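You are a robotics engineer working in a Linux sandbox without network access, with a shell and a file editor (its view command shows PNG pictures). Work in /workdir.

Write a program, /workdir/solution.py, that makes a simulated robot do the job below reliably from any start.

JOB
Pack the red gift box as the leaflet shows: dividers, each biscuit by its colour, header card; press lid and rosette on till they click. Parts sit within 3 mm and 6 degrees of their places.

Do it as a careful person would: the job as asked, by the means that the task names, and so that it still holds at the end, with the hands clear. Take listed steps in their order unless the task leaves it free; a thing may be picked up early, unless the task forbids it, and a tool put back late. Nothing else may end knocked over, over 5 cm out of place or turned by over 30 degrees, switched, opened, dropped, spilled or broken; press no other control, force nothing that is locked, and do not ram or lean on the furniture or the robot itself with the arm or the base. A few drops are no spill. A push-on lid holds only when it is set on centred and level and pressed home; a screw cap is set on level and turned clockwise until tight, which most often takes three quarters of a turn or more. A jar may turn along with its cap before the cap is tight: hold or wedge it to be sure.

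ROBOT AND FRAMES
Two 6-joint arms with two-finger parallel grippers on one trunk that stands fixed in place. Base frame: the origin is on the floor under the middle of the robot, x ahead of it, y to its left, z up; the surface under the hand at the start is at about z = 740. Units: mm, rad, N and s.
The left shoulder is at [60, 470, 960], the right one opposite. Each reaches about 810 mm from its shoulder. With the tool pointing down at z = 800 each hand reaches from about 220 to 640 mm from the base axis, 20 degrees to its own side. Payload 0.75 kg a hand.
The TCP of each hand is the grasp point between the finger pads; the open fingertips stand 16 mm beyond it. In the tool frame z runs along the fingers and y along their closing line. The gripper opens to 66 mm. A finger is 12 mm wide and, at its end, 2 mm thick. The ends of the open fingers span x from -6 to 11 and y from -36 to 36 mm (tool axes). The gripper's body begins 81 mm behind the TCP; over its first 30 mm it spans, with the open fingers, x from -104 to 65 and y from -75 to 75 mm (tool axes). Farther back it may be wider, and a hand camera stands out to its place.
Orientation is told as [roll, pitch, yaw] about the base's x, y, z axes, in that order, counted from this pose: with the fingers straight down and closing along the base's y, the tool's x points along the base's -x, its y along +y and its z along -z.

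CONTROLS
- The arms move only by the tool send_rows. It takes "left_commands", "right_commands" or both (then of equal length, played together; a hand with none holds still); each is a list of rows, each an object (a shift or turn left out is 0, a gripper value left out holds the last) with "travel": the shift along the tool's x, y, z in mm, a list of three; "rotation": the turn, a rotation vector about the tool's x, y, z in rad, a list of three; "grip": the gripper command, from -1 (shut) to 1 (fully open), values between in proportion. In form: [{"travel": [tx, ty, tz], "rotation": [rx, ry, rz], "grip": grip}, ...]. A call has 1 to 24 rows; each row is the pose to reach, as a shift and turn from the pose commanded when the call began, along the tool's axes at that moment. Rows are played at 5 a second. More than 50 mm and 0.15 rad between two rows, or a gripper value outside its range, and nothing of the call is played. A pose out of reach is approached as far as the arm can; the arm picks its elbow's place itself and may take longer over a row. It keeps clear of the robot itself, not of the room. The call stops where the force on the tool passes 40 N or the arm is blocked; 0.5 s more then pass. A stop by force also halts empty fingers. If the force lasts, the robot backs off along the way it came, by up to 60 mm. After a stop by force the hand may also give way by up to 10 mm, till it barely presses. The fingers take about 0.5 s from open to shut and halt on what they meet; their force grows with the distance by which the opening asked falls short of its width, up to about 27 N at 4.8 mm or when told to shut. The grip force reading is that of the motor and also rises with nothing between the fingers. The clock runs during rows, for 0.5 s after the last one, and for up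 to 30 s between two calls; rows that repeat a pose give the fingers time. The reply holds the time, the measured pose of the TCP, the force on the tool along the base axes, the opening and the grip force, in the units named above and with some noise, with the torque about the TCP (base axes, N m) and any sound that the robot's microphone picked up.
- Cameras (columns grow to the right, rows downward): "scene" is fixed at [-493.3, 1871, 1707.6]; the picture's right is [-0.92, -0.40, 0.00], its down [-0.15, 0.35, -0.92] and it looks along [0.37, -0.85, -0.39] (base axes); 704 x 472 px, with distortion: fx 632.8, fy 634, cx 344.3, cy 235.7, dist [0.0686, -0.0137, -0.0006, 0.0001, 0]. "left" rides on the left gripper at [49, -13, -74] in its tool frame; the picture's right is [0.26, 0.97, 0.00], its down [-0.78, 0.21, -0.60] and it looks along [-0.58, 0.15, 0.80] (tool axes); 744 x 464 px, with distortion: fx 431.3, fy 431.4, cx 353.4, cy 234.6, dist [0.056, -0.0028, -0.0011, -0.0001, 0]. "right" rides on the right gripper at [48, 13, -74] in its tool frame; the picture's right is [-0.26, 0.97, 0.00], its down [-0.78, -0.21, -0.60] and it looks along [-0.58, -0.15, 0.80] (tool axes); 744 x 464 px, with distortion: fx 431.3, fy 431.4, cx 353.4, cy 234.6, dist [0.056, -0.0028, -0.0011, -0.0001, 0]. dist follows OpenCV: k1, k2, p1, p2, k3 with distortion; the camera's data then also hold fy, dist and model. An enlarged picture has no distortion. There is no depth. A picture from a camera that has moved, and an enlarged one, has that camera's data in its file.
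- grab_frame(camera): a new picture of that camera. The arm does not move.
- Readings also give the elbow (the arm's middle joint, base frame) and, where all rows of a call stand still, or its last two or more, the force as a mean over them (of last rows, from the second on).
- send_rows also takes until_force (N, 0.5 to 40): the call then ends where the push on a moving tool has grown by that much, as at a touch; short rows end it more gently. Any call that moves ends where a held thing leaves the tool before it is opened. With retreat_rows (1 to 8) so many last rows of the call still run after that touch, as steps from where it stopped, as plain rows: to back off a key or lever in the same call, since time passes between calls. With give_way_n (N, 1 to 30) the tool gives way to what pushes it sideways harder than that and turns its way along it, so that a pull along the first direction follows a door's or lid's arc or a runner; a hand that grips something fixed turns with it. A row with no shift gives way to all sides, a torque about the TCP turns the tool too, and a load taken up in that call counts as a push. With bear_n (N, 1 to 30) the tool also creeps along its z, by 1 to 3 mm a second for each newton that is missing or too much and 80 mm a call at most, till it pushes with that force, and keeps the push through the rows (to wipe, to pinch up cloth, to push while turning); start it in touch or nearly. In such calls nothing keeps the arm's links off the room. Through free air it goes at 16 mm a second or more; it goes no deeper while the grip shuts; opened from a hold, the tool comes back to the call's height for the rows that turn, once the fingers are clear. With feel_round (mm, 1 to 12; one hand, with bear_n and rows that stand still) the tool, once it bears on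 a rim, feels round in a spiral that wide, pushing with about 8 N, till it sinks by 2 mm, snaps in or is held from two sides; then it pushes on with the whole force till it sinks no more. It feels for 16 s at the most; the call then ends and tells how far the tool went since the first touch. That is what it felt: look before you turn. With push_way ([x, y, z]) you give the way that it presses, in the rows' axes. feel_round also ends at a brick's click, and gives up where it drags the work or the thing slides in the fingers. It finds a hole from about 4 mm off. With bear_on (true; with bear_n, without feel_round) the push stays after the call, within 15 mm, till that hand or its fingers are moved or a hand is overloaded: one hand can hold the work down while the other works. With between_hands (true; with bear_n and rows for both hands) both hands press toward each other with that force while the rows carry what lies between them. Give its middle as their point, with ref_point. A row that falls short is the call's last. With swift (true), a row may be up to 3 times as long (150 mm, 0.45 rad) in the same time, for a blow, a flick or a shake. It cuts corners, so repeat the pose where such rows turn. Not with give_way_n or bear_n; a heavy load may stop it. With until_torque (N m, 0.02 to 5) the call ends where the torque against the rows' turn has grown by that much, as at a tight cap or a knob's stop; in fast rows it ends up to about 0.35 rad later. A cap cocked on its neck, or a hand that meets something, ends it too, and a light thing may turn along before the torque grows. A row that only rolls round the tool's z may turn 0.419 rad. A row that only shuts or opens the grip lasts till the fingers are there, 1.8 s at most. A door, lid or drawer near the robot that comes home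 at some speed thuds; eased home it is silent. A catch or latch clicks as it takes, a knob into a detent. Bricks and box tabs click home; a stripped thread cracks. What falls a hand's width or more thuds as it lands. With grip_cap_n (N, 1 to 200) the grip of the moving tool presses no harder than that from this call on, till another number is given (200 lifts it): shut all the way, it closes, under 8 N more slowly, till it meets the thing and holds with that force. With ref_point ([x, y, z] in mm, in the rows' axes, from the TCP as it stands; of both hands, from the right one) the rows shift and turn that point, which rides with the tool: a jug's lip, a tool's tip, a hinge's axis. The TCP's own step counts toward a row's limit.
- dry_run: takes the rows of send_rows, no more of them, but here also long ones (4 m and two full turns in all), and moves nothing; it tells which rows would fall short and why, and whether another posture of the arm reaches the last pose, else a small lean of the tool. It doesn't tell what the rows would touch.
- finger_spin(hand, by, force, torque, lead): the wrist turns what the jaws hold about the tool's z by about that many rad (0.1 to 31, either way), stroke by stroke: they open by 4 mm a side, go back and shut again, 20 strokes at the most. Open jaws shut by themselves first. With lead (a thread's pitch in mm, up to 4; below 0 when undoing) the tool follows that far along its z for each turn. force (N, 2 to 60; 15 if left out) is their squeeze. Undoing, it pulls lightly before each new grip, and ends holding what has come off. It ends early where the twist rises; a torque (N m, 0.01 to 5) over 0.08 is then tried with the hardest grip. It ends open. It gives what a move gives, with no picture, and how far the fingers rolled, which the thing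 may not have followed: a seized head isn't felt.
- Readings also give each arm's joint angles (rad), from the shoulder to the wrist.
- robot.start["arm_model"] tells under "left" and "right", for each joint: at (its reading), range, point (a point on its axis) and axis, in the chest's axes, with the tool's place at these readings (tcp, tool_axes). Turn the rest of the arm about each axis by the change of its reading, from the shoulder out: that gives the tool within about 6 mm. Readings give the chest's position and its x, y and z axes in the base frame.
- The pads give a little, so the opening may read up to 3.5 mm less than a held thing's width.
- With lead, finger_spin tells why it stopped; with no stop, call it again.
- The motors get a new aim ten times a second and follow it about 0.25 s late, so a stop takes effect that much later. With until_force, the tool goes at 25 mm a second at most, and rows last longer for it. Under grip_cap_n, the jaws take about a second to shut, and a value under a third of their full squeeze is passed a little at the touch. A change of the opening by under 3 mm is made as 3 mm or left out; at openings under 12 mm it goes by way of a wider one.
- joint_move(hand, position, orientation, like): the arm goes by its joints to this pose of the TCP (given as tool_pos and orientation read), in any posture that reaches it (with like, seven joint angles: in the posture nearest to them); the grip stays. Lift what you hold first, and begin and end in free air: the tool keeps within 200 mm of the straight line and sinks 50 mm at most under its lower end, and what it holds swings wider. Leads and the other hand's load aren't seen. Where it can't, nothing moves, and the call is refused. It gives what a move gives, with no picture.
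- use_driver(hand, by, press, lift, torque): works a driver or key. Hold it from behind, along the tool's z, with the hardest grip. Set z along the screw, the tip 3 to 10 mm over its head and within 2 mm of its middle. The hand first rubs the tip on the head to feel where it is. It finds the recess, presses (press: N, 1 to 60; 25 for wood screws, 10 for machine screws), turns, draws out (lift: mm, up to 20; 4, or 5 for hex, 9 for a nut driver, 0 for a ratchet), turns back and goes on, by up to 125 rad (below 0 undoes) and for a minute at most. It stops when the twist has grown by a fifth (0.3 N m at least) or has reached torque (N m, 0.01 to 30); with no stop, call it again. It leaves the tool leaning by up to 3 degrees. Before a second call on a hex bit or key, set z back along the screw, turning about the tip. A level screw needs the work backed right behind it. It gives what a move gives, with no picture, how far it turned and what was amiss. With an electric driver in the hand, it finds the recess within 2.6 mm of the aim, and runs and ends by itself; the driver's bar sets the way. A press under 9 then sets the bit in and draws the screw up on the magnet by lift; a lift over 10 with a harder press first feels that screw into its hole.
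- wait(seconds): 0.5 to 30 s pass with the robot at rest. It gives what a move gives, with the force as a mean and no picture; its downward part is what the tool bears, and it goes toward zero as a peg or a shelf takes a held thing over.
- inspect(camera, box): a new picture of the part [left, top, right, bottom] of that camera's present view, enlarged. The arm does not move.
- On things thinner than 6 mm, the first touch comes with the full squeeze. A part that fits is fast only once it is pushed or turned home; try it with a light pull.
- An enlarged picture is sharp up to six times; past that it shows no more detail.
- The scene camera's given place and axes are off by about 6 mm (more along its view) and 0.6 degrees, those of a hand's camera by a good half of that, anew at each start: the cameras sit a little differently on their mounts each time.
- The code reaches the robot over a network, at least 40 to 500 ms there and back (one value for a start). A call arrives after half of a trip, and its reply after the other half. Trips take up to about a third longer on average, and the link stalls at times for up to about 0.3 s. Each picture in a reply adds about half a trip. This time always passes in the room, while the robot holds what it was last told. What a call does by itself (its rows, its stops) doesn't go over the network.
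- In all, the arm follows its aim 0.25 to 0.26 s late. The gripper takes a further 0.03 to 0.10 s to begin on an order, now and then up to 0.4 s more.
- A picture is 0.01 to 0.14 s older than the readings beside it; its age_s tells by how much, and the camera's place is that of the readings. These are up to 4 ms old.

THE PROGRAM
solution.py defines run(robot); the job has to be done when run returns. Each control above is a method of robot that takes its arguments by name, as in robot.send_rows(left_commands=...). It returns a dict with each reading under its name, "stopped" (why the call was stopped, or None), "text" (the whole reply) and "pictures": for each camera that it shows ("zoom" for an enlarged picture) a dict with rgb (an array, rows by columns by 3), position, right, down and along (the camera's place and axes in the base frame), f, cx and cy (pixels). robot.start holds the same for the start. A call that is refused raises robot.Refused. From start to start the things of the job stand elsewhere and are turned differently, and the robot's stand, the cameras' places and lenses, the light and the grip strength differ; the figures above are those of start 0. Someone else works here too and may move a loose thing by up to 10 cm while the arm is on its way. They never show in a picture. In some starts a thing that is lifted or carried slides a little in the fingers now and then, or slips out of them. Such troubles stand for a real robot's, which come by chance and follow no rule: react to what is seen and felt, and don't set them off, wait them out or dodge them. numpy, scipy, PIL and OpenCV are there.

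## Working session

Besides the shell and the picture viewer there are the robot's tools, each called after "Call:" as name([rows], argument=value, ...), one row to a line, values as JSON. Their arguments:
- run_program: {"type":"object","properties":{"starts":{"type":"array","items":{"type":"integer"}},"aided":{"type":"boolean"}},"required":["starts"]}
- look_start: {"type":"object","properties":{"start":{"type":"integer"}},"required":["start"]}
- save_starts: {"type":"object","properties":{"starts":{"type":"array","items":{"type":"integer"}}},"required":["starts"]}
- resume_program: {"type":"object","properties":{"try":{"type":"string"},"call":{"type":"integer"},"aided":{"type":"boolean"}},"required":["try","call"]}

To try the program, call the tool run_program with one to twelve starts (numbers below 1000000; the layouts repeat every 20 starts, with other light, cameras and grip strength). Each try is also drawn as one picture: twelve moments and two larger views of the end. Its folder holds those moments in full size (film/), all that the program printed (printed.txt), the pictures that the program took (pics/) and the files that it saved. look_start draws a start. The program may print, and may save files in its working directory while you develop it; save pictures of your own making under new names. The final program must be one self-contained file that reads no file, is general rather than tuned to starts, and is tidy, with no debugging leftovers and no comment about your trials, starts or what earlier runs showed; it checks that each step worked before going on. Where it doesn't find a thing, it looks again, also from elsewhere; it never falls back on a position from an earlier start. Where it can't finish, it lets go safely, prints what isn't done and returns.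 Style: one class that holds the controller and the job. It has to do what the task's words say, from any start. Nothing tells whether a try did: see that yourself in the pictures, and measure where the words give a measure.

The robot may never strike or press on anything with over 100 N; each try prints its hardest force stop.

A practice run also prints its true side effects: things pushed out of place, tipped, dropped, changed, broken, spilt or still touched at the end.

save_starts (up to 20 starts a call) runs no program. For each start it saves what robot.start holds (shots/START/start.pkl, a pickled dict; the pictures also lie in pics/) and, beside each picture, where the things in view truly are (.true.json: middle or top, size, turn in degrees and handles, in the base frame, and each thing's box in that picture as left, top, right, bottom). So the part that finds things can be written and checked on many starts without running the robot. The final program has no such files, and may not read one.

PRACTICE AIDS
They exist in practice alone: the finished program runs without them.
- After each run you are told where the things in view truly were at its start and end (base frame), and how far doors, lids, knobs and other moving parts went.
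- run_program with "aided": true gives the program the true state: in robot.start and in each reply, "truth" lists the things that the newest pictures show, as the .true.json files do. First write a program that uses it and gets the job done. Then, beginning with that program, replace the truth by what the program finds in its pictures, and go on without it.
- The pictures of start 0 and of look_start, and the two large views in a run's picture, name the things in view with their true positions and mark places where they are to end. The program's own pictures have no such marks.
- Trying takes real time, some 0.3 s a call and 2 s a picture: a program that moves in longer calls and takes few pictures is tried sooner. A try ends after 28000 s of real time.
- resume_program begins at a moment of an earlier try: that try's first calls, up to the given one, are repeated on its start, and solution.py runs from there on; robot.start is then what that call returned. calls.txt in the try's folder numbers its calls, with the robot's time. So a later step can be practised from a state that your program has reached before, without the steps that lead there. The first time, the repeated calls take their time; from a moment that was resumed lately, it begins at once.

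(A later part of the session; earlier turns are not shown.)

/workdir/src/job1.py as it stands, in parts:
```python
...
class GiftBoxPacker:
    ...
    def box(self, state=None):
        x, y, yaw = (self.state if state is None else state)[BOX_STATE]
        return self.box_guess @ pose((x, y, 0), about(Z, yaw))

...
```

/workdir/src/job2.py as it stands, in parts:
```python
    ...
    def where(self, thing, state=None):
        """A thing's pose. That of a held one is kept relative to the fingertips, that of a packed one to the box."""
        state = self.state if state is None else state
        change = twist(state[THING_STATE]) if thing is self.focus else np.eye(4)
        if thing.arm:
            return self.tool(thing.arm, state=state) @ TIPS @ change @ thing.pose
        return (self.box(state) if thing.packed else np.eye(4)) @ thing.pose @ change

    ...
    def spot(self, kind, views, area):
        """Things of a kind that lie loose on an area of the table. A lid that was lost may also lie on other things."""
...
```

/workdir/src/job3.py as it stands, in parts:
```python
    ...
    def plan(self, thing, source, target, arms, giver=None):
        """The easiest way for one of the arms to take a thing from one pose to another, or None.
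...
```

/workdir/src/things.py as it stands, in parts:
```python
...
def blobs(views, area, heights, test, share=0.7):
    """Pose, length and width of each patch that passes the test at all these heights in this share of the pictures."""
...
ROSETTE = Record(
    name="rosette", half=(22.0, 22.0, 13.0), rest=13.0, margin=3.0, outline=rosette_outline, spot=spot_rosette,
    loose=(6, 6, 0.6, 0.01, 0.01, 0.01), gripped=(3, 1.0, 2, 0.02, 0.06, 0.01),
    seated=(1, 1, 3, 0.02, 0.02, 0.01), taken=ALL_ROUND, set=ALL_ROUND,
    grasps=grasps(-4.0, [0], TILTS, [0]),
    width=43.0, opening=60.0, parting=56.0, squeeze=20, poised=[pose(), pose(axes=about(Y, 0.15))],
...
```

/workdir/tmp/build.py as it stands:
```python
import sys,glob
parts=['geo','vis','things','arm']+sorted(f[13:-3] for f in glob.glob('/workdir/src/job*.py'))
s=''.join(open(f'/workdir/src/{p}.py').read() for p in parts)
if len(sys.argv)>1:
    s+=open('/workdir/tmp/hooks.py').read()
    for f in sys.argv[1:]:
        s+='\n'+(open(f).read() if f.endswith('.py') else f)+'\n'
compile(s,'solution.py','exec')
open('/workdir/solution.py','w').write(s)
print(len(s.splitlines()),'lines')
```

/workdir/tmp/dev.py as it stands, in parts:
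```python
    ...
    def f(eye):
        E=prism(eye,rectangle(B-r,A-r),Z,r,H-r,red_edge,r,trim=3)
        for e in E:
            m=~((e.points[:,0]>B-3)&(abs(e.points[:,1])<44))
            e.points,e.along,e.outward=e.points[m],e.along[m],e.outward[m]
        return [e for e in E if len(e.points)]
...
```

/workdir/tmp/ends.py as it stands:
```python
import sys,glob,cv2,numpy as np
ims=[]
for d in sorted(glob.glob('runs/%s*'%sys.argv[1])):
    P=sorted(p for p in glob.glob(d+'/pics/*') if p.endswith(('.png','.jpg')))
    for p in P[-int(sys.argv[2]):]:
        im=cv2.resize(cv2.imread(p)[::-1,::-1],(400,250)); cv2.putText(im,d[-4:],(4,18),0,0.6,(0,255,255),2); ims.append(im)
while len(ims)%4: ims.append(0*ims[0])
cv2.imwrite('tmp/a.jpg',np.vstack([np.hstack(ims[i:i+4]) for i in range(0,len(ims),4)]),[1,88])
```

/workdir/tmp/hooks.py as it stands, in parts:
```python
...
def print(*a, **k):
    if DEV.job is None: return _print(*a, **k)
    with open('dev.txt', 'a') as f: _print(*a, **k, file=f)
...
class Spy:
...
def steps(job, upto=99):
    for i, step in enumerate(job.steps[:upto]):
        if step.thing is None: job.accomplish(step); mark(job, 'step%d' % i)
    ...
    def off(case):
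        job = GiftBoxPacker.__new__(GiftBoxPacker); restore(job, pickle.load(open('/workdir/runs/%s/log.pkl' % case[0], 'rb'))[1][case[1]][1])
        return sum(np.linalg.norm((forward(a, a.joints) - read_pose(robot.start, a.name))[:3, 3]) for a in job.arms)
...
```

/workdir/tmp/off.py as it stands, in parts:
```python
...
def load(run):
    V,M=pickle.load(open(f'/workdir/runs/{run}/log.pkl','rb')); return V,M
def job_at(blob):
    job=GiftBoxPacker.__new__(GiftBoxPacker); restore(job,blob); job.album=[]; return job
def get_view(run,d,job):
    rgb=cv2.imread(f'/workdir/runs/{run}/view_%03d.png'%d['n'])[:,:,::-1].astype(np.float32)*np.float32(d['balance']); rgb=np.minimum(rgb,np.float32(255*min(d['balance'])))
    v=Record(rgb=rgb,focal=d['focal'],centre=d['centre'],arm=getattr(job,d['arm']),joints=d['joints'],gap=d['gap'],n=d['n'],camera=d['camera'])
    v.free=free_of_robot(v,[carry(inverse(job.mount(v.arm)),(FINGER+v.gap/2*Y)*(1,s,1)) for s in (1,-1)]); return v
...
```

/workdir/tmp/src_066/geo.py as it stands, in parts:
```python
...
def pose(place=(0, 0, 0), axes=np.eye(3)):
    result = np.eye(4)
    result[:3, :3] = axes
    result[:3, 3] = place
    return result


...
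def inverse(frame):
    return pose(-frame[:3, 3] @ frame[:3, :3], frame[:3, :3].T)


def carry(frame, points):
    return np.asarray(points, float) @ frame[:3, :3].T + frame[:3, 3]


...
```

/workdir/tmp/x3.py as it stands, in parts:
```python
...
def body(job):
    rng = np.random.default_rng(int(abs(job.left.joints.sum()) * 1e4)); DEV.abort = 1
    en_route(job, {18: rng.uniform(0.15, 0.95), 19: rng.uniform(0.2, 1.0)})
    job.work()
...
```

View /workdir/tmp/a.jpg

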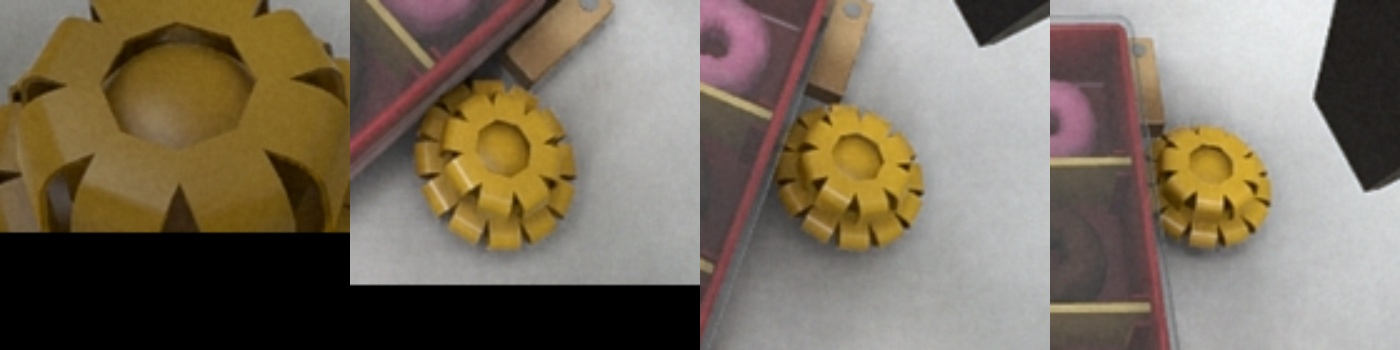

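```bash
cd /workdir; cat > tmp/t1.py <<'EOF'
exec(open('tmp/off.py').read())
run='069_start146'; V,M=load(run); job=job_at(V[33]['state'])
print([(t.kind.name,carry(inverse(job.box()),job.where(t)[:3,3])) for t in job.things if t.kind is ROSETTE])
views=[get_view(run,d,job) for d in V[30:33]]
print([(carry(inverse(job.box()),t.pose[:3,3])) for t in job.spot(ROSETTE,views,(job.box()[:2,3],(220,220)))])
print([(carry(inverse(job.box()),f[:3,3]),l,w) for f,l,w in blobs(views,((540,-70),(220,220)),[13.0],is_yellow) if l>20])
t=Record(kind=ROSETTE,colour=None,pose=job.box()@pose((27,-123,13)),arm=None,lodged=False,packed=False); job.things.append(t)
p=job.plan(t,t.pose,job.box()@job.steps[19].place,job.arms); print(p and (p.cost,p.arm.name,p.grasp))
EOF
python tmp/t1.py
```

```text
[]
[array([  27.1 , -123.17,   13.  ])]
[(array([177.27, 153.57,  13.  ]), 32.868075370788574, 22.561984062194824), (array([156.28, 121.12,  13.  ]), 21.24296808242798, 5.442413091659546), (array([-15.79,  10.13,  13.  ]), 190.3853530883789, 16.484427452087402), (array([31.93,  9.44, 13.  ]), 189.38763427734375, 35.51018142700195), (array([  26.8 , -123.41,   13.  ]), 45.0, 40.5)]
None
```

```bash
cd /workdir; sed -i 's/{18: rng.uniform(0.15, 0.95), 19: rng.uniform(0.2, 1.0)}/{18: rng.uniform(0.25, 0.95)}/' tmp/x3.py; python tmp/build.py tmp/x1.py tmp/x3.py; tail -5 solution.py; cp -r src tmp/src_070
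```

```text
2441 lines
    rng = np.random.default_rng(int(abs(job.left.joints.sum()) * 1e4)); DEV.abort = 1
    en_route(job, {18: rng.uniform(0.25, 0.95)})
    job.work()
def run(robot): dev_run(robot, body)
```

Call:
run_program(starts=[166,186,158,152,153,154,155,157,159,160,161,164], aided=true)

```text
start 166: the program ran to its end; ended at 1866 s after 893 calls; force stops 0; side effects: none; picture: runs/070_start166/film.png
truly, at the start (base frame, mm): long divider middle [464.0, -300.0, 762.0], turned -90.0 degrees; long divider middle [496.0, -300.0, 762.0], turned -90.0 degrees; short divider middle [368.0, -300.0, 762.0], turned -90.0 degrees; short divider middle [400.0, -300.0, 762.0], turned -90.0 degrees; short divider middle [432.0, -300.0, 762.0], turned -90.0 degrees; iced biscuit middle [472.0, 256.0, 752.0], turned -147.0 degrees; iced biscuit middle [386.0, 135.0, 752.0], turned -52.0 degrees; iced biscuit middle [394.0, 200.0, 752.0], turned -35.0 degrees; iced biscuit middle [416.0, 335.0, 752.0], turned 27.0 degrees; iced biscuit middle [463.0, 191.0, 752.0], turned 18.0 degrees; iced biscuit middle [482.0, 321.0, 752.0], turned 155.0 degrees; iced biscuit middle [406.0, 266.0, 752.0], turned -54.0 degrees; iced biscuit middle [526.0, 180.0, 752.0], turned -101.0 degrees; iced biscuit middle [538.0, 244.0, 752.0], turned 119.0 degrees; iced biscuit middle [448.0, 122.0, 752.0], turned -121.0 degrees; iced biscuit middle [515.0, 112.0, 752.0], turned -129.0 degrees
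truly, at the end (base frame, mm): long divider middle [519.0, -57.0, 758.0], turned -90.0 degrees; long divider middle [567.0, -57.0, 758.0], turned -90.0 degrees; short divider middle [543.0, -9.0, 758.0], turned 0.0 degrees; short divider middle [543.0, -56.0, 758.0], turned -180.0 degrees; short divider middle [543.0, -105.0, 758.0], turned -180.0 degrees; iced biscuit middle [494.0, 15.0, 752.0], turned -162.0 degrees; iced biscuit middle [591.0, -128.0, 752.0], turned -61.0 degrees; iced biscuit middle [494.0, -80.0, 752.0], turned -80.0 degrees; iced biscuit middle [494.0, -129.0, 752.0], turned -48.0 degrees; iced biscuit middle [542.0, 15.0, 752.0], turned 2.0 degrees; iced biscuit middle [543.0, -33.0, 752.0], turned 137.0 degrees; iced biscuit middle [543.0, -81.0, 752.0], turned -114.0 degrees; iced biscuit middle [544.0, -128.0, 752.0], turned -161.0 degrees; iced biscuit middle [591.0, 16.0, 752.0], turned 164.0 degrees; iced biscuit middle [592.0, -33.0, 752.0], turned -150.0 degrees; iced biscuit middle [590.0, -80.0, 752.0], turned -114.0 degrees

start 186: the program ran to its end; ended at 2063 s after 950 calls; force stops 0; side effects: none; picture: runs/070_start186/film.png
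truly, at the start (base frame, mm): long divider middle [464.0, -300.0, 762.0], turned -90.0 degrees; long divider middle [496.0, -300.0, 762.0], turned -90.0 degrees; short divider middle [368.0, -300.0, 762.0], turned -90.0 degrees; short divider middle [400.0, -300.0, 762.0], turned -90.0 degrees; short divider middle [432.0, -300.0, 762.0], turned -90.0 degrees; iced biscuit middle [472.0, 256.0, 752.0], turned -147.0 degrees; iced biscuit middle [386.0, 135.0, 752.0], turned -52.0 degrees; iced biscuit middle [394.0, 200.0, 752.0], turned -35.0 degrees; iced biscuit middle [416.0, 335.0, 752.0], turned 27.0 degrees; iced biscuit middle [463.0, 191.0, 752.0], turned 18.0 degrees; iced biscuit middle [482.0, 321.0, 752.0], turned 155.0 degrees; iced biscuit middle [406.0, 266.0, 752.0], turned -54.0 degrees; iced biscuit middle [526.0, 180.0, 752.0], turned -101.0 degrees; iced biscuit middle [538.0, 244.0, 752.0], turned 119.0 degrees; iced biscuit middle [448.0, 122.0, 752.0], turned -121.0 degrees; iced biscuit middle [515.0, 112.0, 752.0], turned -129.0 degrees
truly, at the end (base frame, mm): long divider middle [519.0, -56.0, 758.0], turned -90.0 degrees; long divider middle [567.0, -56.0, 758.0], turned -90.0 degrees; short divider middle [543.0, -7.0, 758.0], turned 0.0 degrees; short divider middle [543.0, -104.0, 758.0], turned 180.0 degrees; short divider middle [543.0, -56.0, 758.0], turned 180.0 degrees; iced biscuit middle [496.0, 17.0, 752.0], turned -162.0 degrees; iced biscuit middle [591.0, -127.0, 752.0], turned -66.0 degrees; iced biscuit middle [495.0, -79.0, 752.0], turned -64.0 degrees; iced biscuit middle [495.0, -128.0, 752.0], turned -33.0 degrees; iced biscuit middle [543.0, 16.0, 752.0], turned 18.0 degrees; iced biscuit middle [592.0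, 17.0, 752.0], turned -130.0 degrees; iced biscuit middle [543.0, -79.0, 752.0], turned -39.0 degrees; iced biscuit middle [543.0, -128.0, 752.0], turned -131.0 degrees; iced biscuit middle [543.0, -32.0, 752.0], turned 164.0 degrees; iced biscuit middle [591.0, -32.0, 752.0], turned -76.0 degrees; iced biscuit middle [592.0, -78.0, 752.0], turned -114.0 degrees

start 158: the program ran to its end; ended at 2175 s after 1054 calls; force stops 0; side effects: none; picture: runs/070_start158/film.png
truly, at the start (base frame, mm): long divider middle [464.0, -250.0, 762.0], turned -90.0 degrees; long divider middle [496.0, -250.0, 762.0], turned -90.0 degrees; short divider middle [368.0, -250.0, 762.0], turned -90.0 degrees; short divider middle [400.0, -250.0, 762.0], turned -90.0 degrees; short divider middle [432.0, -250.0, 762.0], turned -90.0 degrees; iced biscuit middle [483.0, 343.0, 752.0], turned -128.0 degrees; iced biscuit middle [441.0, 201.0, 752.0], turned -33.0 degrees; iced biscuit middle [428.0, 266.0, 752.0], turned -16.0 degrees; iced biscuit middle [405.0, 400.0, 752.0], turned 45.0 degrees; iced biscuit middle [496.0, 279.0, 752.0], turned 37.0 degrees; iced biscuit middle [471.0, 408.0, 752.0], turned 174.0 degrees; iced biscuit middle [417.0, 331.0, 752.0], turned -35.0 degrees; iced biscuit middle [559.0, 289.0, 752.0], turned -82.0 degrees; iced biscuit middle [550.0, 353.0, 752.0], turned 138.0 degrees; iced biscuit middle [504.0, 209.0, 752.0], turned -103.0 degrees; iced biscuit middle [570.0, 221.0, 752.0], turned -110.0 degrees
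truly, at the end (base frame, mm): long divider middle [517.0, -6.0, 758.0], turned -90.0 degrees; long divider middle [565.0, -7.0, 758.0], turned -90.0 degrees; short divider middle [541.0, 41.0, 758.0], turned 180.0 degrees; short divider middle [542.0, -54.0, 758.0], turned 178.0 degrees; short divider middle [541.0, -6.0, 758.0], turned 180.0 degrees; iced biscuit middle [494.0, 66.0, 752.0], turned -157.0 degrees; iced biscuit middle [541.0, 65.0, 752.0], turned -34.0 degrees; iced biscuit middle [542.0, 17.0, 752.0], turned 43.0 degrees; iced biscuit middle [492.0, -79.0, 752.0], turned -30.0 degrees; iced biscuit middle [494.0, 18.0, 752.0], turned 22.0 degrees; iced biscuit middle [590.0, 66.0, 752.0], turned -146.0 degrees; iced biscuit middle [589.0, 19.0, 752.0], turned 55.0 degrees; iced biscuit middle [541.0, -77.0, 752.0], turned -124.0 degrees; iced biscuit middle [494.0, -31.0, 752.0], turned 112.0 degrees; iced biscuit middle [542.0, -28.0, 752.0], turned -43.0 degrees; iced biscuit middle [589.0, -31.0, 752.0], turned -154.0 degrees

start 152: the program ran to its end; ended at 2020 s after 885 calls; force stops 0; side effects: none; picture: runs/070_start152/film.png
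truly, at the start (base frame, mm): long divider middle [414.0, -400.0, 762.0], turned -90.0 degrees; long divider middle [446.0, -400.0, 762.0], turned -90.0 degrees; short divider middle [318.0, -400.0, 762.0], turned -90.0 degrees; short divider middle [350.0, -400.0, 762.0], turned -90.0 degrees; short divider middle [382.0, -400.0, 762.0], turned -90.0 degrees; iced biscuit middle [479.0, 212.0, 752.0], turned -153.0 degrees; iced biscuit middle [380.0, 102.0, 752.0], turned -58.0 degrees; iced biscuit middle [396.0, 166.0, 752.0], turned -41.0 degrees; iced biscuit middle [433.0, 297.0, 752.0], turned 20.0 degrees; iced biscuit middle [463.0, 149.0, 752.0], turned 12.0 degrees; iced biscuit middle [496.0, 276.0, 752.0], turned 149.0 degrees; iced biscuit middle [415.0, 229.0, 752.0], turned -60.0 degrees; iced biscuit middle [525.0, 131.0, 752.0], turned -107.0 degrees; iced biscuit middle [544.0, 192.0, 752.0], turned 112.0 degrees; iced biscuit middle [441.0, 82.0, 752.0], turned -128.0 degrees; iced biscuit middle [506.0, 64.0, 752.0], turned -136.0 degrees
truly, at the end (base frame, mm): long divider middle [518.0, -156.0, 758.0], turned -90.0 degrees; long divider middle [469.0, -156.0, 758.0], turned -90.0 degrees; short divider middle [493.0, -108.0, 758.0], turned -180.0 degrees; short divider middle [493.0, -156.0, 758.0], turned -180.0 degrees; short divider middle [494.0, -204.0, 758.0], turned 180.0 degrees; iced biscuit middle [494.0, -228.0, 752.0], turned 161.0 degrees; iced biscuit middle [445.0, -132.0, 752.0], turned -73.0 degrees; iced biscuit middle [446.0, -180.0, 752.0], turned -71.0 degrees; iced biscuit middle [494.0, -180.0, 752.0], turned -27.0 degrees; iced biscuit middle [494.0, -83.0, 752.0], turned -19.0 degrees; iced biscuit middle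 [493.0, -132.0, 752.0], turned 103.0 degrees; iced biscuit middle [542.0, -132.0, 752.0], turned -105.0 degrees; iced biscuit middle [542.0, -180.0, 752.0], turned -137.0 degrees; iced biscuit middle [542.0, -84.0, 752.0], turned 66.0 degrees; iced biscuit middle [446.0, -229.0, 752.0], turned -143.0 degrees; iced biscuit middle [446.0, -84.0, 752.0], turned -135.0 degrees

start 153: the program ran to its end; ended at 1779 s after 803 calls; force stops 0; side effects: none; picture: runs/070_start153/film.png
truly, at the start (base frame, mm): long divider middle [364.0, -200.0, 762.0], turned -90.0 degrees; long divider middle [396.0, -200.0, 762.0], turned -90.0 degrees; short divider middle [268.0, -200.0, 762.0], turned -90.0 degrees; short divider middle [300.0, -200.0, 762.0], turned -90.0 degrees; short divider middle [332.0, -200.0, 762.0], turned -90.0 degrees; iced biscuit middle [404.0, 415.0, 752.0], turned -140.0 degrees; iced biscuit middle [333.0, 285.0, 752.0], turned -45.0 degrees; iced biscuit middle [333.0, 351.0, 752.0], turned -28.0 degrees; iced biscuit middle [339.0, 487.0, 752.0], turned 33.0 degrees; iced biscuit middle [403.0, 350.0, 752.0], turned 25.0 degrees; iced biscuit middle [406.0, 481.0, 752.0], turned 162.0 degrees; iced biscuit middle [337.0, 417.0, 752.0], turned -47.0 degrees; iced biscuit middle [467.0, 347.0, 752.0], turned -94.0 degrees; iced biscuit middle [471.0, 411.0, 752.0], turned 126.0 degrees; iced biscuit middle [396.0, 280.0, 752.0], turned -114.0 degrees; iced biscuit middle [464.0, 278.0, 752.0], turned -122.0 degrees
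truly, at the end (base frame, mm): long divider middle [417.0, 43.0, 758.0], turned -90.0 degrees; long divider middle [465.0, 43.0, 758.0], turned -90.0 degrees; short divider middle [441.0, -5.0, 758.0], turned 180.0 degrees; short divider middle [441.0, 91.0, 758.0], turned -179.0 degrees; short divider middle [441.0, 43.0, 758.0], turned 180.0 degrees; iced biscuit middle [394.0, 116.0, 752.0], turned -171.0 degrees; iced biscuit middle [393.0, 67.0, 752.0], turned -60.0 degrees; iced biscuit middle [393.0, 20.0, 752.0], turned -42.0 degrees; iced biscuit middle [441.0, 20.0, 752.0], turned -11.0 degrees; iced biscuit middle [440.0, 116.0, 752.0], turned -4.0 degrees; iced biscuit middle [441.0, 68.0, 752.0], turned 118.0 degrees; iced biscuit middle [489.0, 67.0, 752.0], turned -77.0 degrees; iced biscuit middle [441.0, -29.0, 752.0], turned -123.0 degrees; iced biscuit middle [488.0, 115.0, 752.0], turned 96.0 degrees; iced biscuit middle [393.0, -28.0, 752.0], turned -129.0 degrees; iced biscuit middle [489.0, 20.0, 752.0], turned -137.0 degrees

start 154: the program ran to its end; ended at 2042 s after 1019 calls; force stops 0; side effects: none; picture: runs/070_start154/film.png
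truly, at the start (base frame, mm): long divider middle [414.0, -300.0, 762.0], turned -90.0 degrees; long divider middle [446.0, -300.0, 762.0], turned -90.0 degrees; short divider middle [318.0, -300.0, 762.0], turned -90.0 degrees; short divider middle [350.0, -300.0, 762.0], turned -90.0 degrees; short divider middle [382.0, -300.0, 762.0], turned -90.0 degrees; iced biscuit middle [496.0, 279.0, 752.0], turned -133.0 degrees; iced biscuit middle [442.0, 141.0, 752.0], turned -38.0 degrees; iced biscuit middle [434.0, 207.0, 752.0], turned -21.0 degrees; iced biscuit middle [423.0, 343.0, 752.0], turned 41.0 degrees; iced biscuit middle [504.0, 215.0, 752.0], turned 32.0 degrees; iced biscuit middle [490.0, 345.0, 752.0], turned 169.0 degrees; iced biscuit middle [430.0, 273.0, 752.0], turned -40.0 degrees; iced biscuit middle [567.0, 219.0, 752.0], turned -87.0 degrees; iced biscuit middle [564.0, 284.0, 752.0], turned 133.0 degrees; iced biscuit middle [506.0, 144.0, 752.0], turned -107.0 degrees; iced biscuit middle [573.0, 151.0, 752.0], turned -115.0 degrees
truly, at the end (base frame, mm): long divider middle [514.0, -54.0, 758.0], turned 90.0 degrees; long divider middle [466.0, -55.0, 758.0], turned -90.0 degrees; short divider middle [490.0, -55.0, 758.0], turned -180.0 degrees; short divider middle [490.0, -102.0, 758.0], turned 180.0 degrees; short divider middle [490.0, -7.0, 758.0], turned -180.0 degrees; iced biscuit middle [443.0, 17.0, 752.0], turned -148.0 degrees; iced biscuit middle [492.0, 16.0, 752.0], turned -38.0 degrees; iced biscuit middle [490.0, -31.0, 752.0], turned -36.0 degrees; iced biscuit middle [441.0, -128.0, 752.0], turned -21.0 degrees; iced biscuit middle [539.0, -127.0, 752.0], turned 1.0 degrees; iced biscuit middle [538.0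, 18.0, 752.0], turned 153.0 degrees; iced biscuit middle [538.0, -30.0, 752.0], turned -86.0 degrees; iced biscuit middle [490.0, -127.0, 752.0], turned -118.0 degrees; iced biscuit middle [442.0, -79.0, 752.0], turned 119.0 degrees; iced biscuit middle [491.0, -78.0, 752.0], turned -108.0 degrees; iced biscuit middle [539.0, -78.0, 752.0], turned -146.0 degrees

start 155: the program ran to its end; ended at 1729 s after 765 calls; force stops 0; side effects: none; picture: runs/070_start155/film.png
truly, at the start (base frame, mm): long divider middle [414.0, -250.0, 762.0], turned -90.0 degrees; long divider middle [446.0, -250.0, 762.0], turned -90.0 degrees; short divider middle [318.0, -250.0, 762.0], turned -90.0 degrees; short divider middle [350.0, -250.0, 762.0], turned -90.0 degrees; short divider middle [382.0, -250.0, 762.0], turned -90.0 degrees; iced biscuit middle [465.0, 338.0, 752.0], turned -131.0 degrees; iced biscuit middle [415.0, 199.0, 752.0], turned -36.0 degrees; iced biscuit middle [405.0, 264.0, 752.0], turned -19.0 degrees; iced biscuit middle [390.0, 399.0, 752.0], turned 42.0 degrees; iced biscuit middle [474.0, 274.0, 752.0], turned 34.0 degrees; iced biscuit middle [457.0, 404.0, 752.0], turned 171.0 degrees; iced biscuit middle [399.0, 330.0, 752.0], turned -38.0 degrees; iced biscuit middle [538.0, 280.0, 752.0], turned -85.0 degrees; iced biscuit middle [532.0, 344.0, 752.0], turned 134.0 degrees; iced biscuit middle [478.0, 204.0, 752.0], turned -106.0 degrees; iced biscuit middle [545.0, 212.0, 752.0], turned -114.0 degrees
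truly, at the end (base frame, mm): long divider middle [468.0, -5.0, 758.0], turned -90.0 degrees; long divider middle [516.0, -5.0, 758.0], turned -90.0 degrees; short divider middle [492.0, 43.0, 758.0], turned -180.0 degrees; short divider middle [492.0, -5.0, 758.0], turned -180.0 degrees; short divider middle [492.0, -53.0, 758.0], turned -180.0 degrees; iced biscuit middle [444.0, 67.0, 752.0], turned -161.0 degrees; iced biscuit middle [493.0, 66.0, 752.0], turned -36.0 degrees; iced biscuit middle [444.0, -30.0, 752.0], turned -34.0 degrees; iced biscuit middle [540.0, 18.0, 752.0], turned 117.0 degrees; iced biscuit middle [445.0, 18.0, 752.0], turned 19.0 degrees; iced biscuit middle [492.0, 18.0, 752.0], turned 141.0 degrees; iced biscuit middle [492.0, -29.0, 752.0], turned 36.0 degrees; iced biscuit middle [540.0, -30.0, 752.0], turned -40.0 degrees; iced biscuit middle [540.0, 67.0, 752.0], turned 104.0 degrees; iced biscuit middle [443.0, -77.0, 752.0], turned -121.0 degrees; iced biscuit middle [493.0, -77.0, 752.0], turned -146.0 degrees

start 157: the program ran to its end; ended at 1778 s after 905 calls; force stops 0; side effects: none; picture: runs/070_start157/film.png
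truly, at the start (base frame, mm): long divider middle [364.0, -400.0, 762.0], turned -90.0 degrees; long divider middle [396.0, -400.0, 762.0], turned -90.0 degrees; short divider middle [268.0, -400.0, 762.0], turned -90.0 degrees; short divider middle [300.0, -400.0, 762.0], turned -90.0 degrees; short divider middle [332.0, -400.0, 762.0], turned -90.0 degrees; iced biscuit middle [411.0, 185.0, 752.0], turned -139.0 degrees; iced biscuit middle [343.0, 53.0, 752.0], turned -44.0 degrees; iced biscuit middle [342.0, 119.0, 752.0], turned -27.0 degrees; iced biscuit middle [345.0, 255.0, 752.0], turned 35.0 degrees; iced biscuit middle [412.0, 120.0, 752.0], turned 26.0 degrees; iced biscuit middle [412.0, 251.0, 752.0], turned 163.0 degrees; iced biscuit middle [344.0, 185.0, 752.0], turned -46.0 degrees; iced biscuit middle [476.0, 118.0, 752.0], turned -92.0 degrees; iced biscuit middle [479.0, 182.0, 752.0], turned 127.0 degrees; iced biscuit middle [407.0, 50.0, 752.0], turned -113.0 degrees; iced biscuit middle [475.0, 49.0, 752.0], turned -121.0 degrees
truly, at the end (base frame, mm): long divider middle [464.0, -154.0, 758.0], turned -90.0 degrees; long divider middle [416.0, -154.0, 758.0], turned -90.0 degrees; short divider middle [441.0, -202.0, 758.0], turned 180.0 degrees; short divider middle [441.0, -106.0, 758.0], turned 179.0 degrees; short divider middle [441.0, -154.0, 758.0], turned 180.0 degrees; iced biscuit middle [489.0, -178.0, 752.0], turned -153.0 degrees; iced biscuit middle [393.0, -129.0, 752.0], turned -59.0 degrees; iced biscuit middle [441.0, -177.0, 752.0], turned -9.0 degrees; iced biscuit middle [440.0, -82.0, 752.0], turned 27.0 degrees; iced biscuit middle [441.0, -130.0, 752.0], turned 134.0 degrees; iced biscuit middle [489.0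, -129.0, 752.0], turned -51.0 degrees; iced biscuit middle [393.0, -83.0, 752.0], turned -91.0 degrees; iced biscuit middle [489.0, -81.0, 752.0], turned 116.0 degrees; iced biscuit middle [393.0, -226.0, 752.0], turned -118.0 degrees; iced biscuit middle [441.0, -226.0, 752.0], turned -120.0 degrees; iced biscuit middle [489.0, -226.0, 752.0], turned -105.0 degrees

start 159: the program ran to its end; ended at 1789 s after 871 calls; force stops 0; side effects: none; picture: runs/070_start159/film.png
truly, at the start (base frame, mm): long divider middle [414.0, -250.0, 762.0], turned -90.0 degrees; long divider middle [446.0, -250.0, 762.0], turned -90.0 degrees; short divider middle [318.0, -250.0, 762.0], turned -90.0 degrees; short divider middle [350.0, -250.0, 762.0], turned -90.0 degrees; short divider middle [382.0, -250.0, 762.0], turned -90.0 degrees; iced biscuit middle [426.0, 349.0, 752.0], turned -113.0 degrees; iced biscuit middle [421.0, 201.0, 752.0], turned -18.0 degrees; iced biscuit middle [392.0, 261.0, 752.0], turned -1.0 degrees; iced biscuit middle [336.0, 385.0, 752.0], turned 60.0 degrees; iced biscuit middle [455.0, 291.0, 752.0], turned 52.0 degrees; iced biscuit middle [398.0, 409.0, 752.0], turned -171.0 degrees; iced biscuit middle [366.0, 321.0, 752.0], turned -20.0 degrees; iced biscuit middle [513.0, 316.0, 752.0], turned -67.0 degrees; iced biscuit middle [489.0, 376.0, 752.0], turned 152.0 degrees; iced biscuit middle [480.0, 225.0, 752.0], turned -88.0 degrees; iced biscuit middle [542.0, 254.0, 752.0], turned -96.0 degrees
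truly, at the end (base frame, mm): long divider middle [516.0, -6.0, 758.0], turned -90.0 degrees; long divider middle [468.0, -6.0, 758.0], turned -90.0 degrees; short divider middle [492.0, 42.0, 758.0], turned -180.0 degrees; short divider middle [492.0, -6.0, 758.0], turned -180.0 degrees; short divider middle [492.0, -54.0, 758.0], turned -180.0 degrees; iced biscuit middle [443.0, 67.0, 752.0], turned -144.0 degrees; iced biscuit middle [539.0, -79.0, 752.0], turned -21.0 degrees; iced biscuit middle [444.0, -31.0, 752.0], turned -16.0 degrees; iced biscuit middle [540.0, 18.0, 752.0], turned 151.0 degrees; iced biscuit middle [491.0, 67.0, 752.0], turned 37.0 degrees; iced biscuit middle [541.0, 66.0, 752.0], turned 174.0 degrees; iced biscuit middle [491.0, -31.0, 752.0], turned 70.0 degrees; iced biscuit middle [540.0, -30.0, 752.0], turned -7.0 degrees; iced biscuit middle [491.0, 18.0, 752.0], turned 122.0 degrees; iced biscuit middle [444.0, -78.0, 752.0], turned -102.0 degrees; iced biscuit middle [492.0, -78.0, 752.0], turned -111.0 degrees

start 160: the program ran to its end; ended at 1780 s after 890 calls; force stops 0; side effects: none; picture: runs/070_start160/film.png
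truly, at the start (base frame, mm): long divider middle [364.0, -300.0, 762.0], turned -90.0 degrees; long divider middle [396.0, -300.0, 762.0], turned -90.0 degrees; short divider middle [268.0, -300.0, 762.0], turned -90.0 degrees; short divider middle [300.0, -300.0, 762.0], turned -90.0 degrees; short divider middle [332.0, -300.0, 762.0], turned -90.0 degrees; iced biscuit middle [391.0, 292.0, 752.0], turned -143.0 degrees; iced biscuit middle [314.0, 166.0, 752.0], turned -48.0 degrees; iced biscuit middle [318.0, 232.0, 752.0], turned -31.0 degrees; iced biscuit middle [331.0, 367.0, 752.0], turned 30.0 degrees; iced biscuit middle [387.0, 227.0, 752.0], turned 22.0 degrees; iced biscuit middle [397.0, 358.0, 752.0], turned 159.0 degrees; iced biscuit middle [325.0, 298.0, 752.0], turned -50.0 degrees; iced biscuit middle [451.0, 220.0, 752.0], turned -97.0 degrees; iced biscuit middle [459.0, 284.0, 752.0], turned 123.0 degrees; iced biscuit middle [377.0, 158.0, 752.0], turned -117.0 degrees; iced biscuit middle [445.0, 152.0, 752.0], turned -125.0 degrees
truly, at the end (base frame, mm): long divider middle [418.0, -54.0, 758.0], turned -90.0 degrees; long divider middle [467.0, -54.0, 758.0], turned -90.0 degrees; short divider middle [442.0, -102.0, 758.0], turned -180.0 degrees; short divider middle [442.0, -54.0, 758.0], turned -180.0 degrees; short divider middle [442.0, -6.0, 758.0], turned -180.0 degrees; iced biscuit middle [395.0, 17.0, 752.0], turned -157.0 degrees; iced biscuit middle [394.0, -31.0, 752.0], turned -47.0 degrees; iced biscuit middle [442.0, -31.0, 752.0], turned -30.0 degrees; iced biscuit middle [394.0, -126.0, 752.0], turned -15.0 degrees; iced biscuit middle [491.0, -126.0, 752.0], turned -4.0 degrees; iced biscuit middle [491.0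, 18.0, 752.0], turned 129.0 degrees; iced biscuit middle [490.0, -30.0, 752.0], turned 56.0 degrees; iced biscuit middle [443.0, -125.0, 752.0], turned -127.0 degrees; iced biscuit middle [394.0, -78.0, 752.0], turned 108.0 degrees; iced biscuit middle [442.0, -76.0, 752.0], turned -132.0 degrees; iced biscuit middle [491.0, -78.0, 752.0], turned -124.0 degrees

start 161: the program ran to its end; ended at 2220 s after 1004 calls; force stops 0; side effects: none; picture: runs/070_start161/film.png
truly, at the start (base frame, mm): long divider middle [364.0, -350.0, 762.0], turned -90.0 degrees; long divider middle [396.0, -350.0, 762.0], turned -90.0 degrees; short divider middle [268.0, -350.0, 762.0], turned -90.0 degrees; short divider middle [300.0, -350.0, 762.0], turned -90.0 degrees; short divider middle [332.0, -350.0, 762.0], turned -90.0 degrees; iced biscuit middle [412.0, 250.0, 752.0], turned -120.0 degrees; iced biscuit middle [390.0, 104.0, 752.0], turned -25.0 degrees; iced biscuit middle [368.0, 166.0, 752.0], turned -8.0 degrees; iced biscuit middle [326.0, 295.0, 752.0], turned 54.0 degrees; iced biscuit middle [433.0, 189.0, 752.0], turned 45.0 degrees; iced biscuit middle [391.0, 313.0, 752.0], turned -178.0 degrees; iced biscuit middle [348.0, 229.0, 752.0], turned -27.0 degrees; iced biscuit middle [494.0, 208.0, 752.0], turned -73.0 degrees; iced biscuit middle [476.0, 270.0, 752.0], turned 146.0 degrees; iced biscuit middle [451.0, 121.0, 752.0], turned -94.0 degrees; iced biscuit middle [516.0, 142.0, 752.0], turned -102.0 degrees
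truly, at the end (base frame, mm): long divider middle [466.0, -104.0, 758.0], turned -90.0 degrees; long divider middle [417.0, -104.0, 758.0], turned -90.0 degrees; short divider middle [442.0, -152.0, 758.0], turned -180.0 degrees; short divider middle [441.0, -56.0, 758.0], turned -179.0 degrees; short divider middle [441.0, -105.0, 758.0], turned -180.0 degrees; iced biscuit middle [392.0, -33.0, 752.0], turned -135.0 degrees; iced biscuit middle [393.0, -81.0, 752.0], turned -25.0 degrees; iced biscuit middle [488.0, -32.0, 752.0], turned 7.0 degrees; iced biscuit middle [394.0, -176.0, 752.0], turned -52.0 degrees; iced biscuit middle [489.0, -177.0, 752.0], turned -30.0 degrees; iced biscuit middle [393.0, -128.0, 752.0], turned 92.0 degrees; iced biscuit middle [441.0, -128.0, 752.0], turned -28.0 degrees; iced biscuit middle [441.0, -175.0, 752.0], turned -89.0 degrees; iced biscuit middle [441.0, -80.0, 752.0], turned 117.0 degrees; iced biscuit middle [489.0, -80.0, 752.0], turned -124.0 degrees; iced biscuit middle [489.0, -128.0, 752.0], turned 152.0 degrees

start 164: the program ran to its end; ended at 1715 s after 893 calls; force stops 0; side effects: none; picture: runs/070_start164/film.png
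truly, at the start (base frame, mm): long divider middle [364.0, -300.0, 762.0], turned -90.0 degrees; long divider middle [396.0, -300.0, 762.0], turned -90.0 degrees; short divider middle [268.0, -300.0, 762.0], turned -90.0 degrees; short divider middle [300.0, -300.0, 762.0], turned -90.0 degrees; short divider middle [332.0, -300.0, 762.0], turned -90.0 degrees; iced biscuit middle [353.0, 272.0, 752.0], turned -130.0 degrees; iced biscuit middle [306.0, 132.0, 752.0], turned -35.0 degrees; iced biscuit middle [295.0, 197.0, 752.0], turned -18.0 degrees; iced biscuit middle [277.0, 332.0, 752.0], turned 43.0 degrees; iced biscuit middle [364.0, 208.0, 752.0], turned 35.0 degrees; iced biscuit middle [344.0, 337.0, 752.0], turned 172.0 degrees; iced biscuit middle [287.0, 262.0, 752.0], turned -37.0 degrees; iced biscuit middle [427.0, 215.0, 752.0], turned -84.0 degrees; iced biscuit middle [421.0, 279.0, 752.0], turned 136.0 degrees; iced biscuit middle [369.0, 138.0, 752.0], turned -105.0 degrees; iced biscuit middle [436.0, 147.0, 752.0], turned -112.0 degrees
truly, at the end (base frame, mm): long divider middle [466.0, -56.0, 758.0], turned -90.0 degrees; long divider middle [418.0, -56.0, 758.0], turned -90.0 degrees; short divider middle [442.0, -104.0, 758.0], turned -179.0 degrees; short divider middle [442.0, -56.0, 758.0], turned -179.0 degrees; short divider middle [442.0, -8.0, 758.0], turned -179.0 degrees; iced biscuit middle [394.0, 15.0, 752.0], turned -146.0 degrees; iced biscuit middle [491.0, -127.0, 752.0], turned -50.0 degrees; iced biscuit middle [441.0, -32.0, 752.0], turned -32.0 degrees; iced biscuit middle [393.0, -33.0, 752.0], turned 35.0 degrees; iced biscuit middle [489.0, 17.0, 752.0], turned -175.0 degrees; iced biscuit middle [489.0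, -32.0, 752.0], turned 68.0 degrees; iced biscuit middle [442.0, -81.0, 752.0], turned -120.0 degrees; iced biscuit middle [490.0, -80.0, 752.0], turned 173.0 degrees; iced biscuit middle [442.0, 15.0, 752.0], turned -98.0 degrees; header card middle [530.0, -57.0, 779.0], turned -90.0 degrees; box lid middle [442.0, -56.0, 781.0], turned -90.0 degrees
```

```bash
cd /workdir; for d in runs/070_start*; do echo "== $d"; grep -h "Trouble\|Not done\|packed\.\|SLIP\|SPOT\|EXC\|Error\|heard\|passed its" $d/dev.txt | cut -c1-150 | sed 's/right joints allow.*\]//'; done; python tmp/fin.py 070 | tail -20; python tmp/strk.py 070
```

```text
== runs/070_start152
   SPOT lid [71.9 -264.0 9.0 | 0.0 0.0 0.0] views [15, 16, 17, 18, 19, 20, 21, 22, 23, 24, 25, 26, 27, 28]
SLIP 18 0.44 [58.0 -162.0 108.5 | -0.1 0.8 -0.5] view 225
Trouble: slipped
Trouble: the lid is not between the fingers
   SPOT lid [55.2 -165.9 26.7 | 9.3 6.8 -0.5] views [225, 226, 227]
   SPOT lid [61.0 -165.5 9.0 | 0.0 0.0 -2.9] views [225, 226, 227]
   call 830 send_rows stopped: None |  heard: snap
   call 877 send_rows stopped: None |  heard: snap
The box is packed.
== runs/070_start153
   SPOT lid [71.5 -264.1 9.0 | 0.0 0.0 0.1] views [15, 16, 17, 18, 19, 20, 21, 22, 23, 24, 25, 26, 27, 28]
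SLIP 18 0.85 [11.7 -17.7 112.0 | -0.3 0.1 0.3] view 206
Trouble: slipped
Trouble: the lid is not between the fingers
Trouble: the lid is not where it was
Trouble: the lid is not where it was
Trouble: the lid is not where it was
Trouble: the left hand has landed on something
Trouble: the lid is not where it was
Trouble: the lid is not where it was
Trouble: the lid is not where it was
Trouble: the left hand has landed on something
Trouble: the lid is not where it was
Trouble: no lid could be brought to its place
Not done: lid, rosette
== runs/070_start154
   SPOT lid [58.2 -245.8 9.0 | 0.0 0.0 -0.4] views [15, 16, 17, 18, 19, 20, 21, 22, 23, 24, 25, 26, 27, 28]
   SPOT lid [57.5 -244.8 9.0 | 0.0 0.0 -0.4] views [29, 30, 31, 32, 33, 34, 35, 36, 37, 38, 39, 40, 41, 42]
SLIP 18 0.63 [36.5 -83.5 113.5 | -0.0 0.5 0.1] view 239
Trouble: slipped
Trouble: the lid is not between the fingers
   SPOT lid [60.1 -106.4 45.3 | 21.3 -0.7 -6.4] views [239, 240, 241]
   call 952 send_rows stopped: None |  heard: snap
   call 1012 send_rows stopped: None |  heard: snap
The box is packed.
== runs/070_start155
   SPOT lid [71.6 -264.0 9.0 | 0.0 0.0 0.1] views [15, 16, 17, 18, 19, 20, 21, 22, 23, 24, 25, 26, 27, 28]
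SLIP 18 0.27 [68.4 -215.9 104.3 | -0.1 1.2 0.8] view 209
   call 679 send_rows stopped: None |  heard: thud
Trouble: slipped
Trouble: the lid is not between the fingers
   SPOT lid [70.3 -214.6 9.0 | 0.0 0.0 0.3] views [209, 210, 211]
   call 712 send_rows stopped: None |  heard: snap
   call 758 send_rows stopped: None |  heard: snap
The box is packed.
== runs/070_start157
   SPOT lid [70.3 -264.5 9.0 | 0.0 0.0 0.5] views [15, 16, 17, 18, 19, 20, 21, 22, 23, 24, 25, 26, 27, 28]
   SPOT lid [71.6 -264.4 9.0 | 0.0 0.0 -0.4] views [29, 30, 31, 32, 33, 34, 35, 36, 37, 38, 39, 40, 41, 42]
SLIP 18 0.38 [64.7 -179.8 108.4 | -0.2 0.4 -0.2] view 233
Trouble: slipped
Trouble: the lid is not between the fingers
   SPOT lid [56.6 -180.0 26.0 | 9.3 5.3 2.1] views [233, 234, 235]
   SPOT lid [62.6 -179.8 9.0 | 0.0 0.0 -0.1] views [233, 234, 235]
   call 850 send_rows stopped: None |  heard: snap
   call 898 send_rows stopped: None |  heard: snap
The box is packed.
== runs/070_start158
   SPOT lid [129.8 -364.6 9.0 | 0.0 0.0 -18.9] views [29, 30, 31, 32, 33, 34, 35, 36, 37, 38, 39, 40, 41, 42]
Trouble: the lid is not between the fingers
   SPOT lid [127.8 -364.0 9.0 | 0.0 0.0 -22.7] views [247, 248, 249]
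SLIP 18 0.75 [47.6 -86.3 120.9 | 0.0 0.3 -5.1] view 253
Trouble: slipped
Trouble: the lid is not between the fingers
   SPOT lid [47.7 -98.8 46.8 | 23.0 0.7 -4.0] views [253, 254, 255]
   call 994 send_rows stopped: None |  heard: snap
   call 1047 send_rows stopped: None |  heard: snap
The box is packed.
== runs/070_start159
   SPOT lid [109.4 -276.8 9.0 | 0.0 0.0 1.0] views [15, 16, 17, 18, 19, 20, 21, 22, 23, 24, 25, 26, 27, 28]
Trouble: the lid is not where it was
   SPOT lid [115.0 -350.1 9.0 | 0.0 0.0 2.0] views [211, 212, 213]
SLIP 18 0.86 [-19.2 -20.9 137.9 | -0.1 0.1 0.0] view 215
Trouble: slipped
Trouble: the lid is not between the fingers
Trouble: the lid is not where it was
   SPOT lid [-19.1 -21.9 44.9 | 7.0 -13.1 3.5] views [220, 221, 222]
   call 810 send_rows stopped: None |  heard: snap
   call 864 send_rows stopped: None |  heard: snap
The box is packed.
== runs/070_start160
   SPOT lid [144.0 -335.5 9.0 | 0.0 0.0 -10.2] views [15, 16, 17, 18, 19, 20, 21, 22, 23, 24, 25, 26, 27, 28]
Trouble: the lid is not between the fingers
   SPOT lid [142.8 -335.6 9.0 | 0.0 0.0 -11.2] views [218, 219, 220]
SLIP 18 0.42 [74.8 -277.8 186.3 | 0.1 0.3 -9.7] view 222
   call 795 send_rows stopped: None |  heard: thud
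Trouble: slipped
Trouble: the lid is not between the fingers
   SPOT lid [77.1 -277.1 9.0 | 0.0 0.0 -9.2] views [222, 223, 224]
   call 838 send_rows stopped: None |  heard: snap
   call 883 send_rows stopped: None |  heard: snap
The box is packed.
== runs/070_start161
   SPOT lid [72.7 -264.6 9.0 | 0.0 0.0 0.3] views [15, 16, 17, 18, 19, 20, 21, 22, 23, 24, 25, 26, 27, 28]
SLIP 18 0.71 [20.9 -35.7 131.0 | -0.0 0.4 0.2] view 227
Trouble: slipped
Trouble: the lid is not between the fingers
   SPOT lid [22.0 -35.4 47.1 | -4.9 -15.9 -2.6] views [230, 231, 232, 233, 234, 235, 236, 237, 238, 239, 240, 241, 242, 243]
   call 945 send_rows stopped: None |  heard: snap
   call 997 send_rows stopped: None |  heard: snap
The box is packed.
== runs/070_start164
   SPOT lid [72.0 -263.3 9.0 | 0.0 0.0 -0.2] views [15, 16, 17, 18, 19, 20, 21, 22, 23, 24, 25, 26, 27, 28]
   SPOT lid [72.0 -262.7 9.0 | 0.0 0.0 -0.2] views [29, 30, 31, 32, 33, 34, 35, 36, 37, 38, 39, 40, 41, 42]
Trouble: the lid is not where it was
   SPOT lid [125.7 -322.8 9.0 | 0.0 0.0 -0.1] views [229, 230, 231]
SLIP 18 0.92 [-10.6 -12.4 116.2 | 0.1 0.1 -0.2] view 233
Trouble: slipped
Trouble: the lid is not between the fingers
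Trouble: the right hand has landed on something
   call 835 send_rows stopped: None |  heard: snap
   call 886 send_rows stopped: None |  heard: snap
The box is packed.
== runs/070_start166
   SPOT lid [97.4 -274.3 9.0 | 0.0 0.0 -21.0] views [15, 16, 17, 18, 19, 20, 21, 22, 23, 24, 25, 26, 27, 28]
SLIP 18 0.94 [-6.7 -7.6 101.6 | -0.1 0.1 0.1] view 220
Trouble: slipped
Trouble: the lid is not between the fingers
   call 836 send_rows stopped: None |  heard: snap
   call 886 send_rows stopped: None |  heard: snap
The box is packed.
== runs/070_start186
   SPOT lid [97.2 -274.1 9.0 | 0.0 0.0 -21.1] views [15, 16, 17, 18, 19, 20, 21, 22, 23, 24, 25, 26, 27, 28]
SLIP 18 0.37 [51.9 -187.6 120.0 | -0.3 0.6 -14.5] view 234
Trouble: slipped
Trouble: the lid is not between the fingers
   SPOT lid [57.5 -181.3 27.5 | 9.2 2.2 -3.2] views [234, 235, 236]
   call 894 send_rows stopped: None |  heard: snap
   call 943 send_rows stopped: None |  heard: snap
The box is packed.
runs/070_start152 11 [1.2 1.1 0.6 0.6] div 0.6 strokes 1
runs/070_start154 11 [2.1 1.8 1.5 1.4] div 0.7 strokes 7
runs/070_start155 11 [1.5 1.3 1.2 1.2] div 0.2 strokes 2
runs/070_start157 11 [1.2 1.1 1.1 1.1] div 0.6 strokes 2
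runs/070_start158 11 [2.6 1.9 1.5 1.4] div 1.2 strokes 7
runs/070_start159 11 [1.6 1.5 1.4 1.2] div 0.1 strokes 3
runs/070_start160 11 [2.  1.5 1.3 1.2] div 0.8 strokes 3
runs/070_start161 11 [2.  1.8 1.2 1.2] div 0.8 strokes 5
runs/070_start164 11 [1.4 1.1 1.  0.9] div 0.3 strokes 3
runs/070_start166 11 [1.4 1.3 1.2 1.2] div 0.8 strokes 3
runs/070_start186 11 [2.1 1.3 1.3 0.8] div 0.8 strokes 5
121 rms [0.68 0.76] mean [0.06 0.02] [(1.5, 10), (2, 5), (2.5, 1), (3, 0)]
{'name': 'long divider', 'centre': [519.0, -56.0, 758.0], 'size': [190.0, 2.0, 28.0], 'yaw': -90.0, 'tilt': 0, 'foot_top_z': [744.0, 772.0]} {'name': 'iced biscuit', 'centre': [591.0, -127.0, 752.0], 'size': [37.0, 37.0, 16.0], 'yaw': -66.0, 'tilt': 0, 'foot_top_z': [744.0, 760.0]}
43 along mean 0.19 std 1.59; across mean -0.21 std 0.98 xy mean [-0.33 -0.25] std [1.03 1.53]
0 2 26 along -0.10 +- 1.10  across +- 0.86
2 2.7 7 along 0.45 +- 1.29  across +- 0.44
2.7 3.4 6 along 0.61 +- 3.08  across +- 1.55
3.4 9 4 along 1.00 +- 0.67  across +- 0.78
14 next = a*first+b*second [-0.10763267  0.30387087] rms 1.8462316833408068 1.731531530742998
```

```bash
cd /workdir; python tmp/ends.py 070 2
```

```text
(no output)
```

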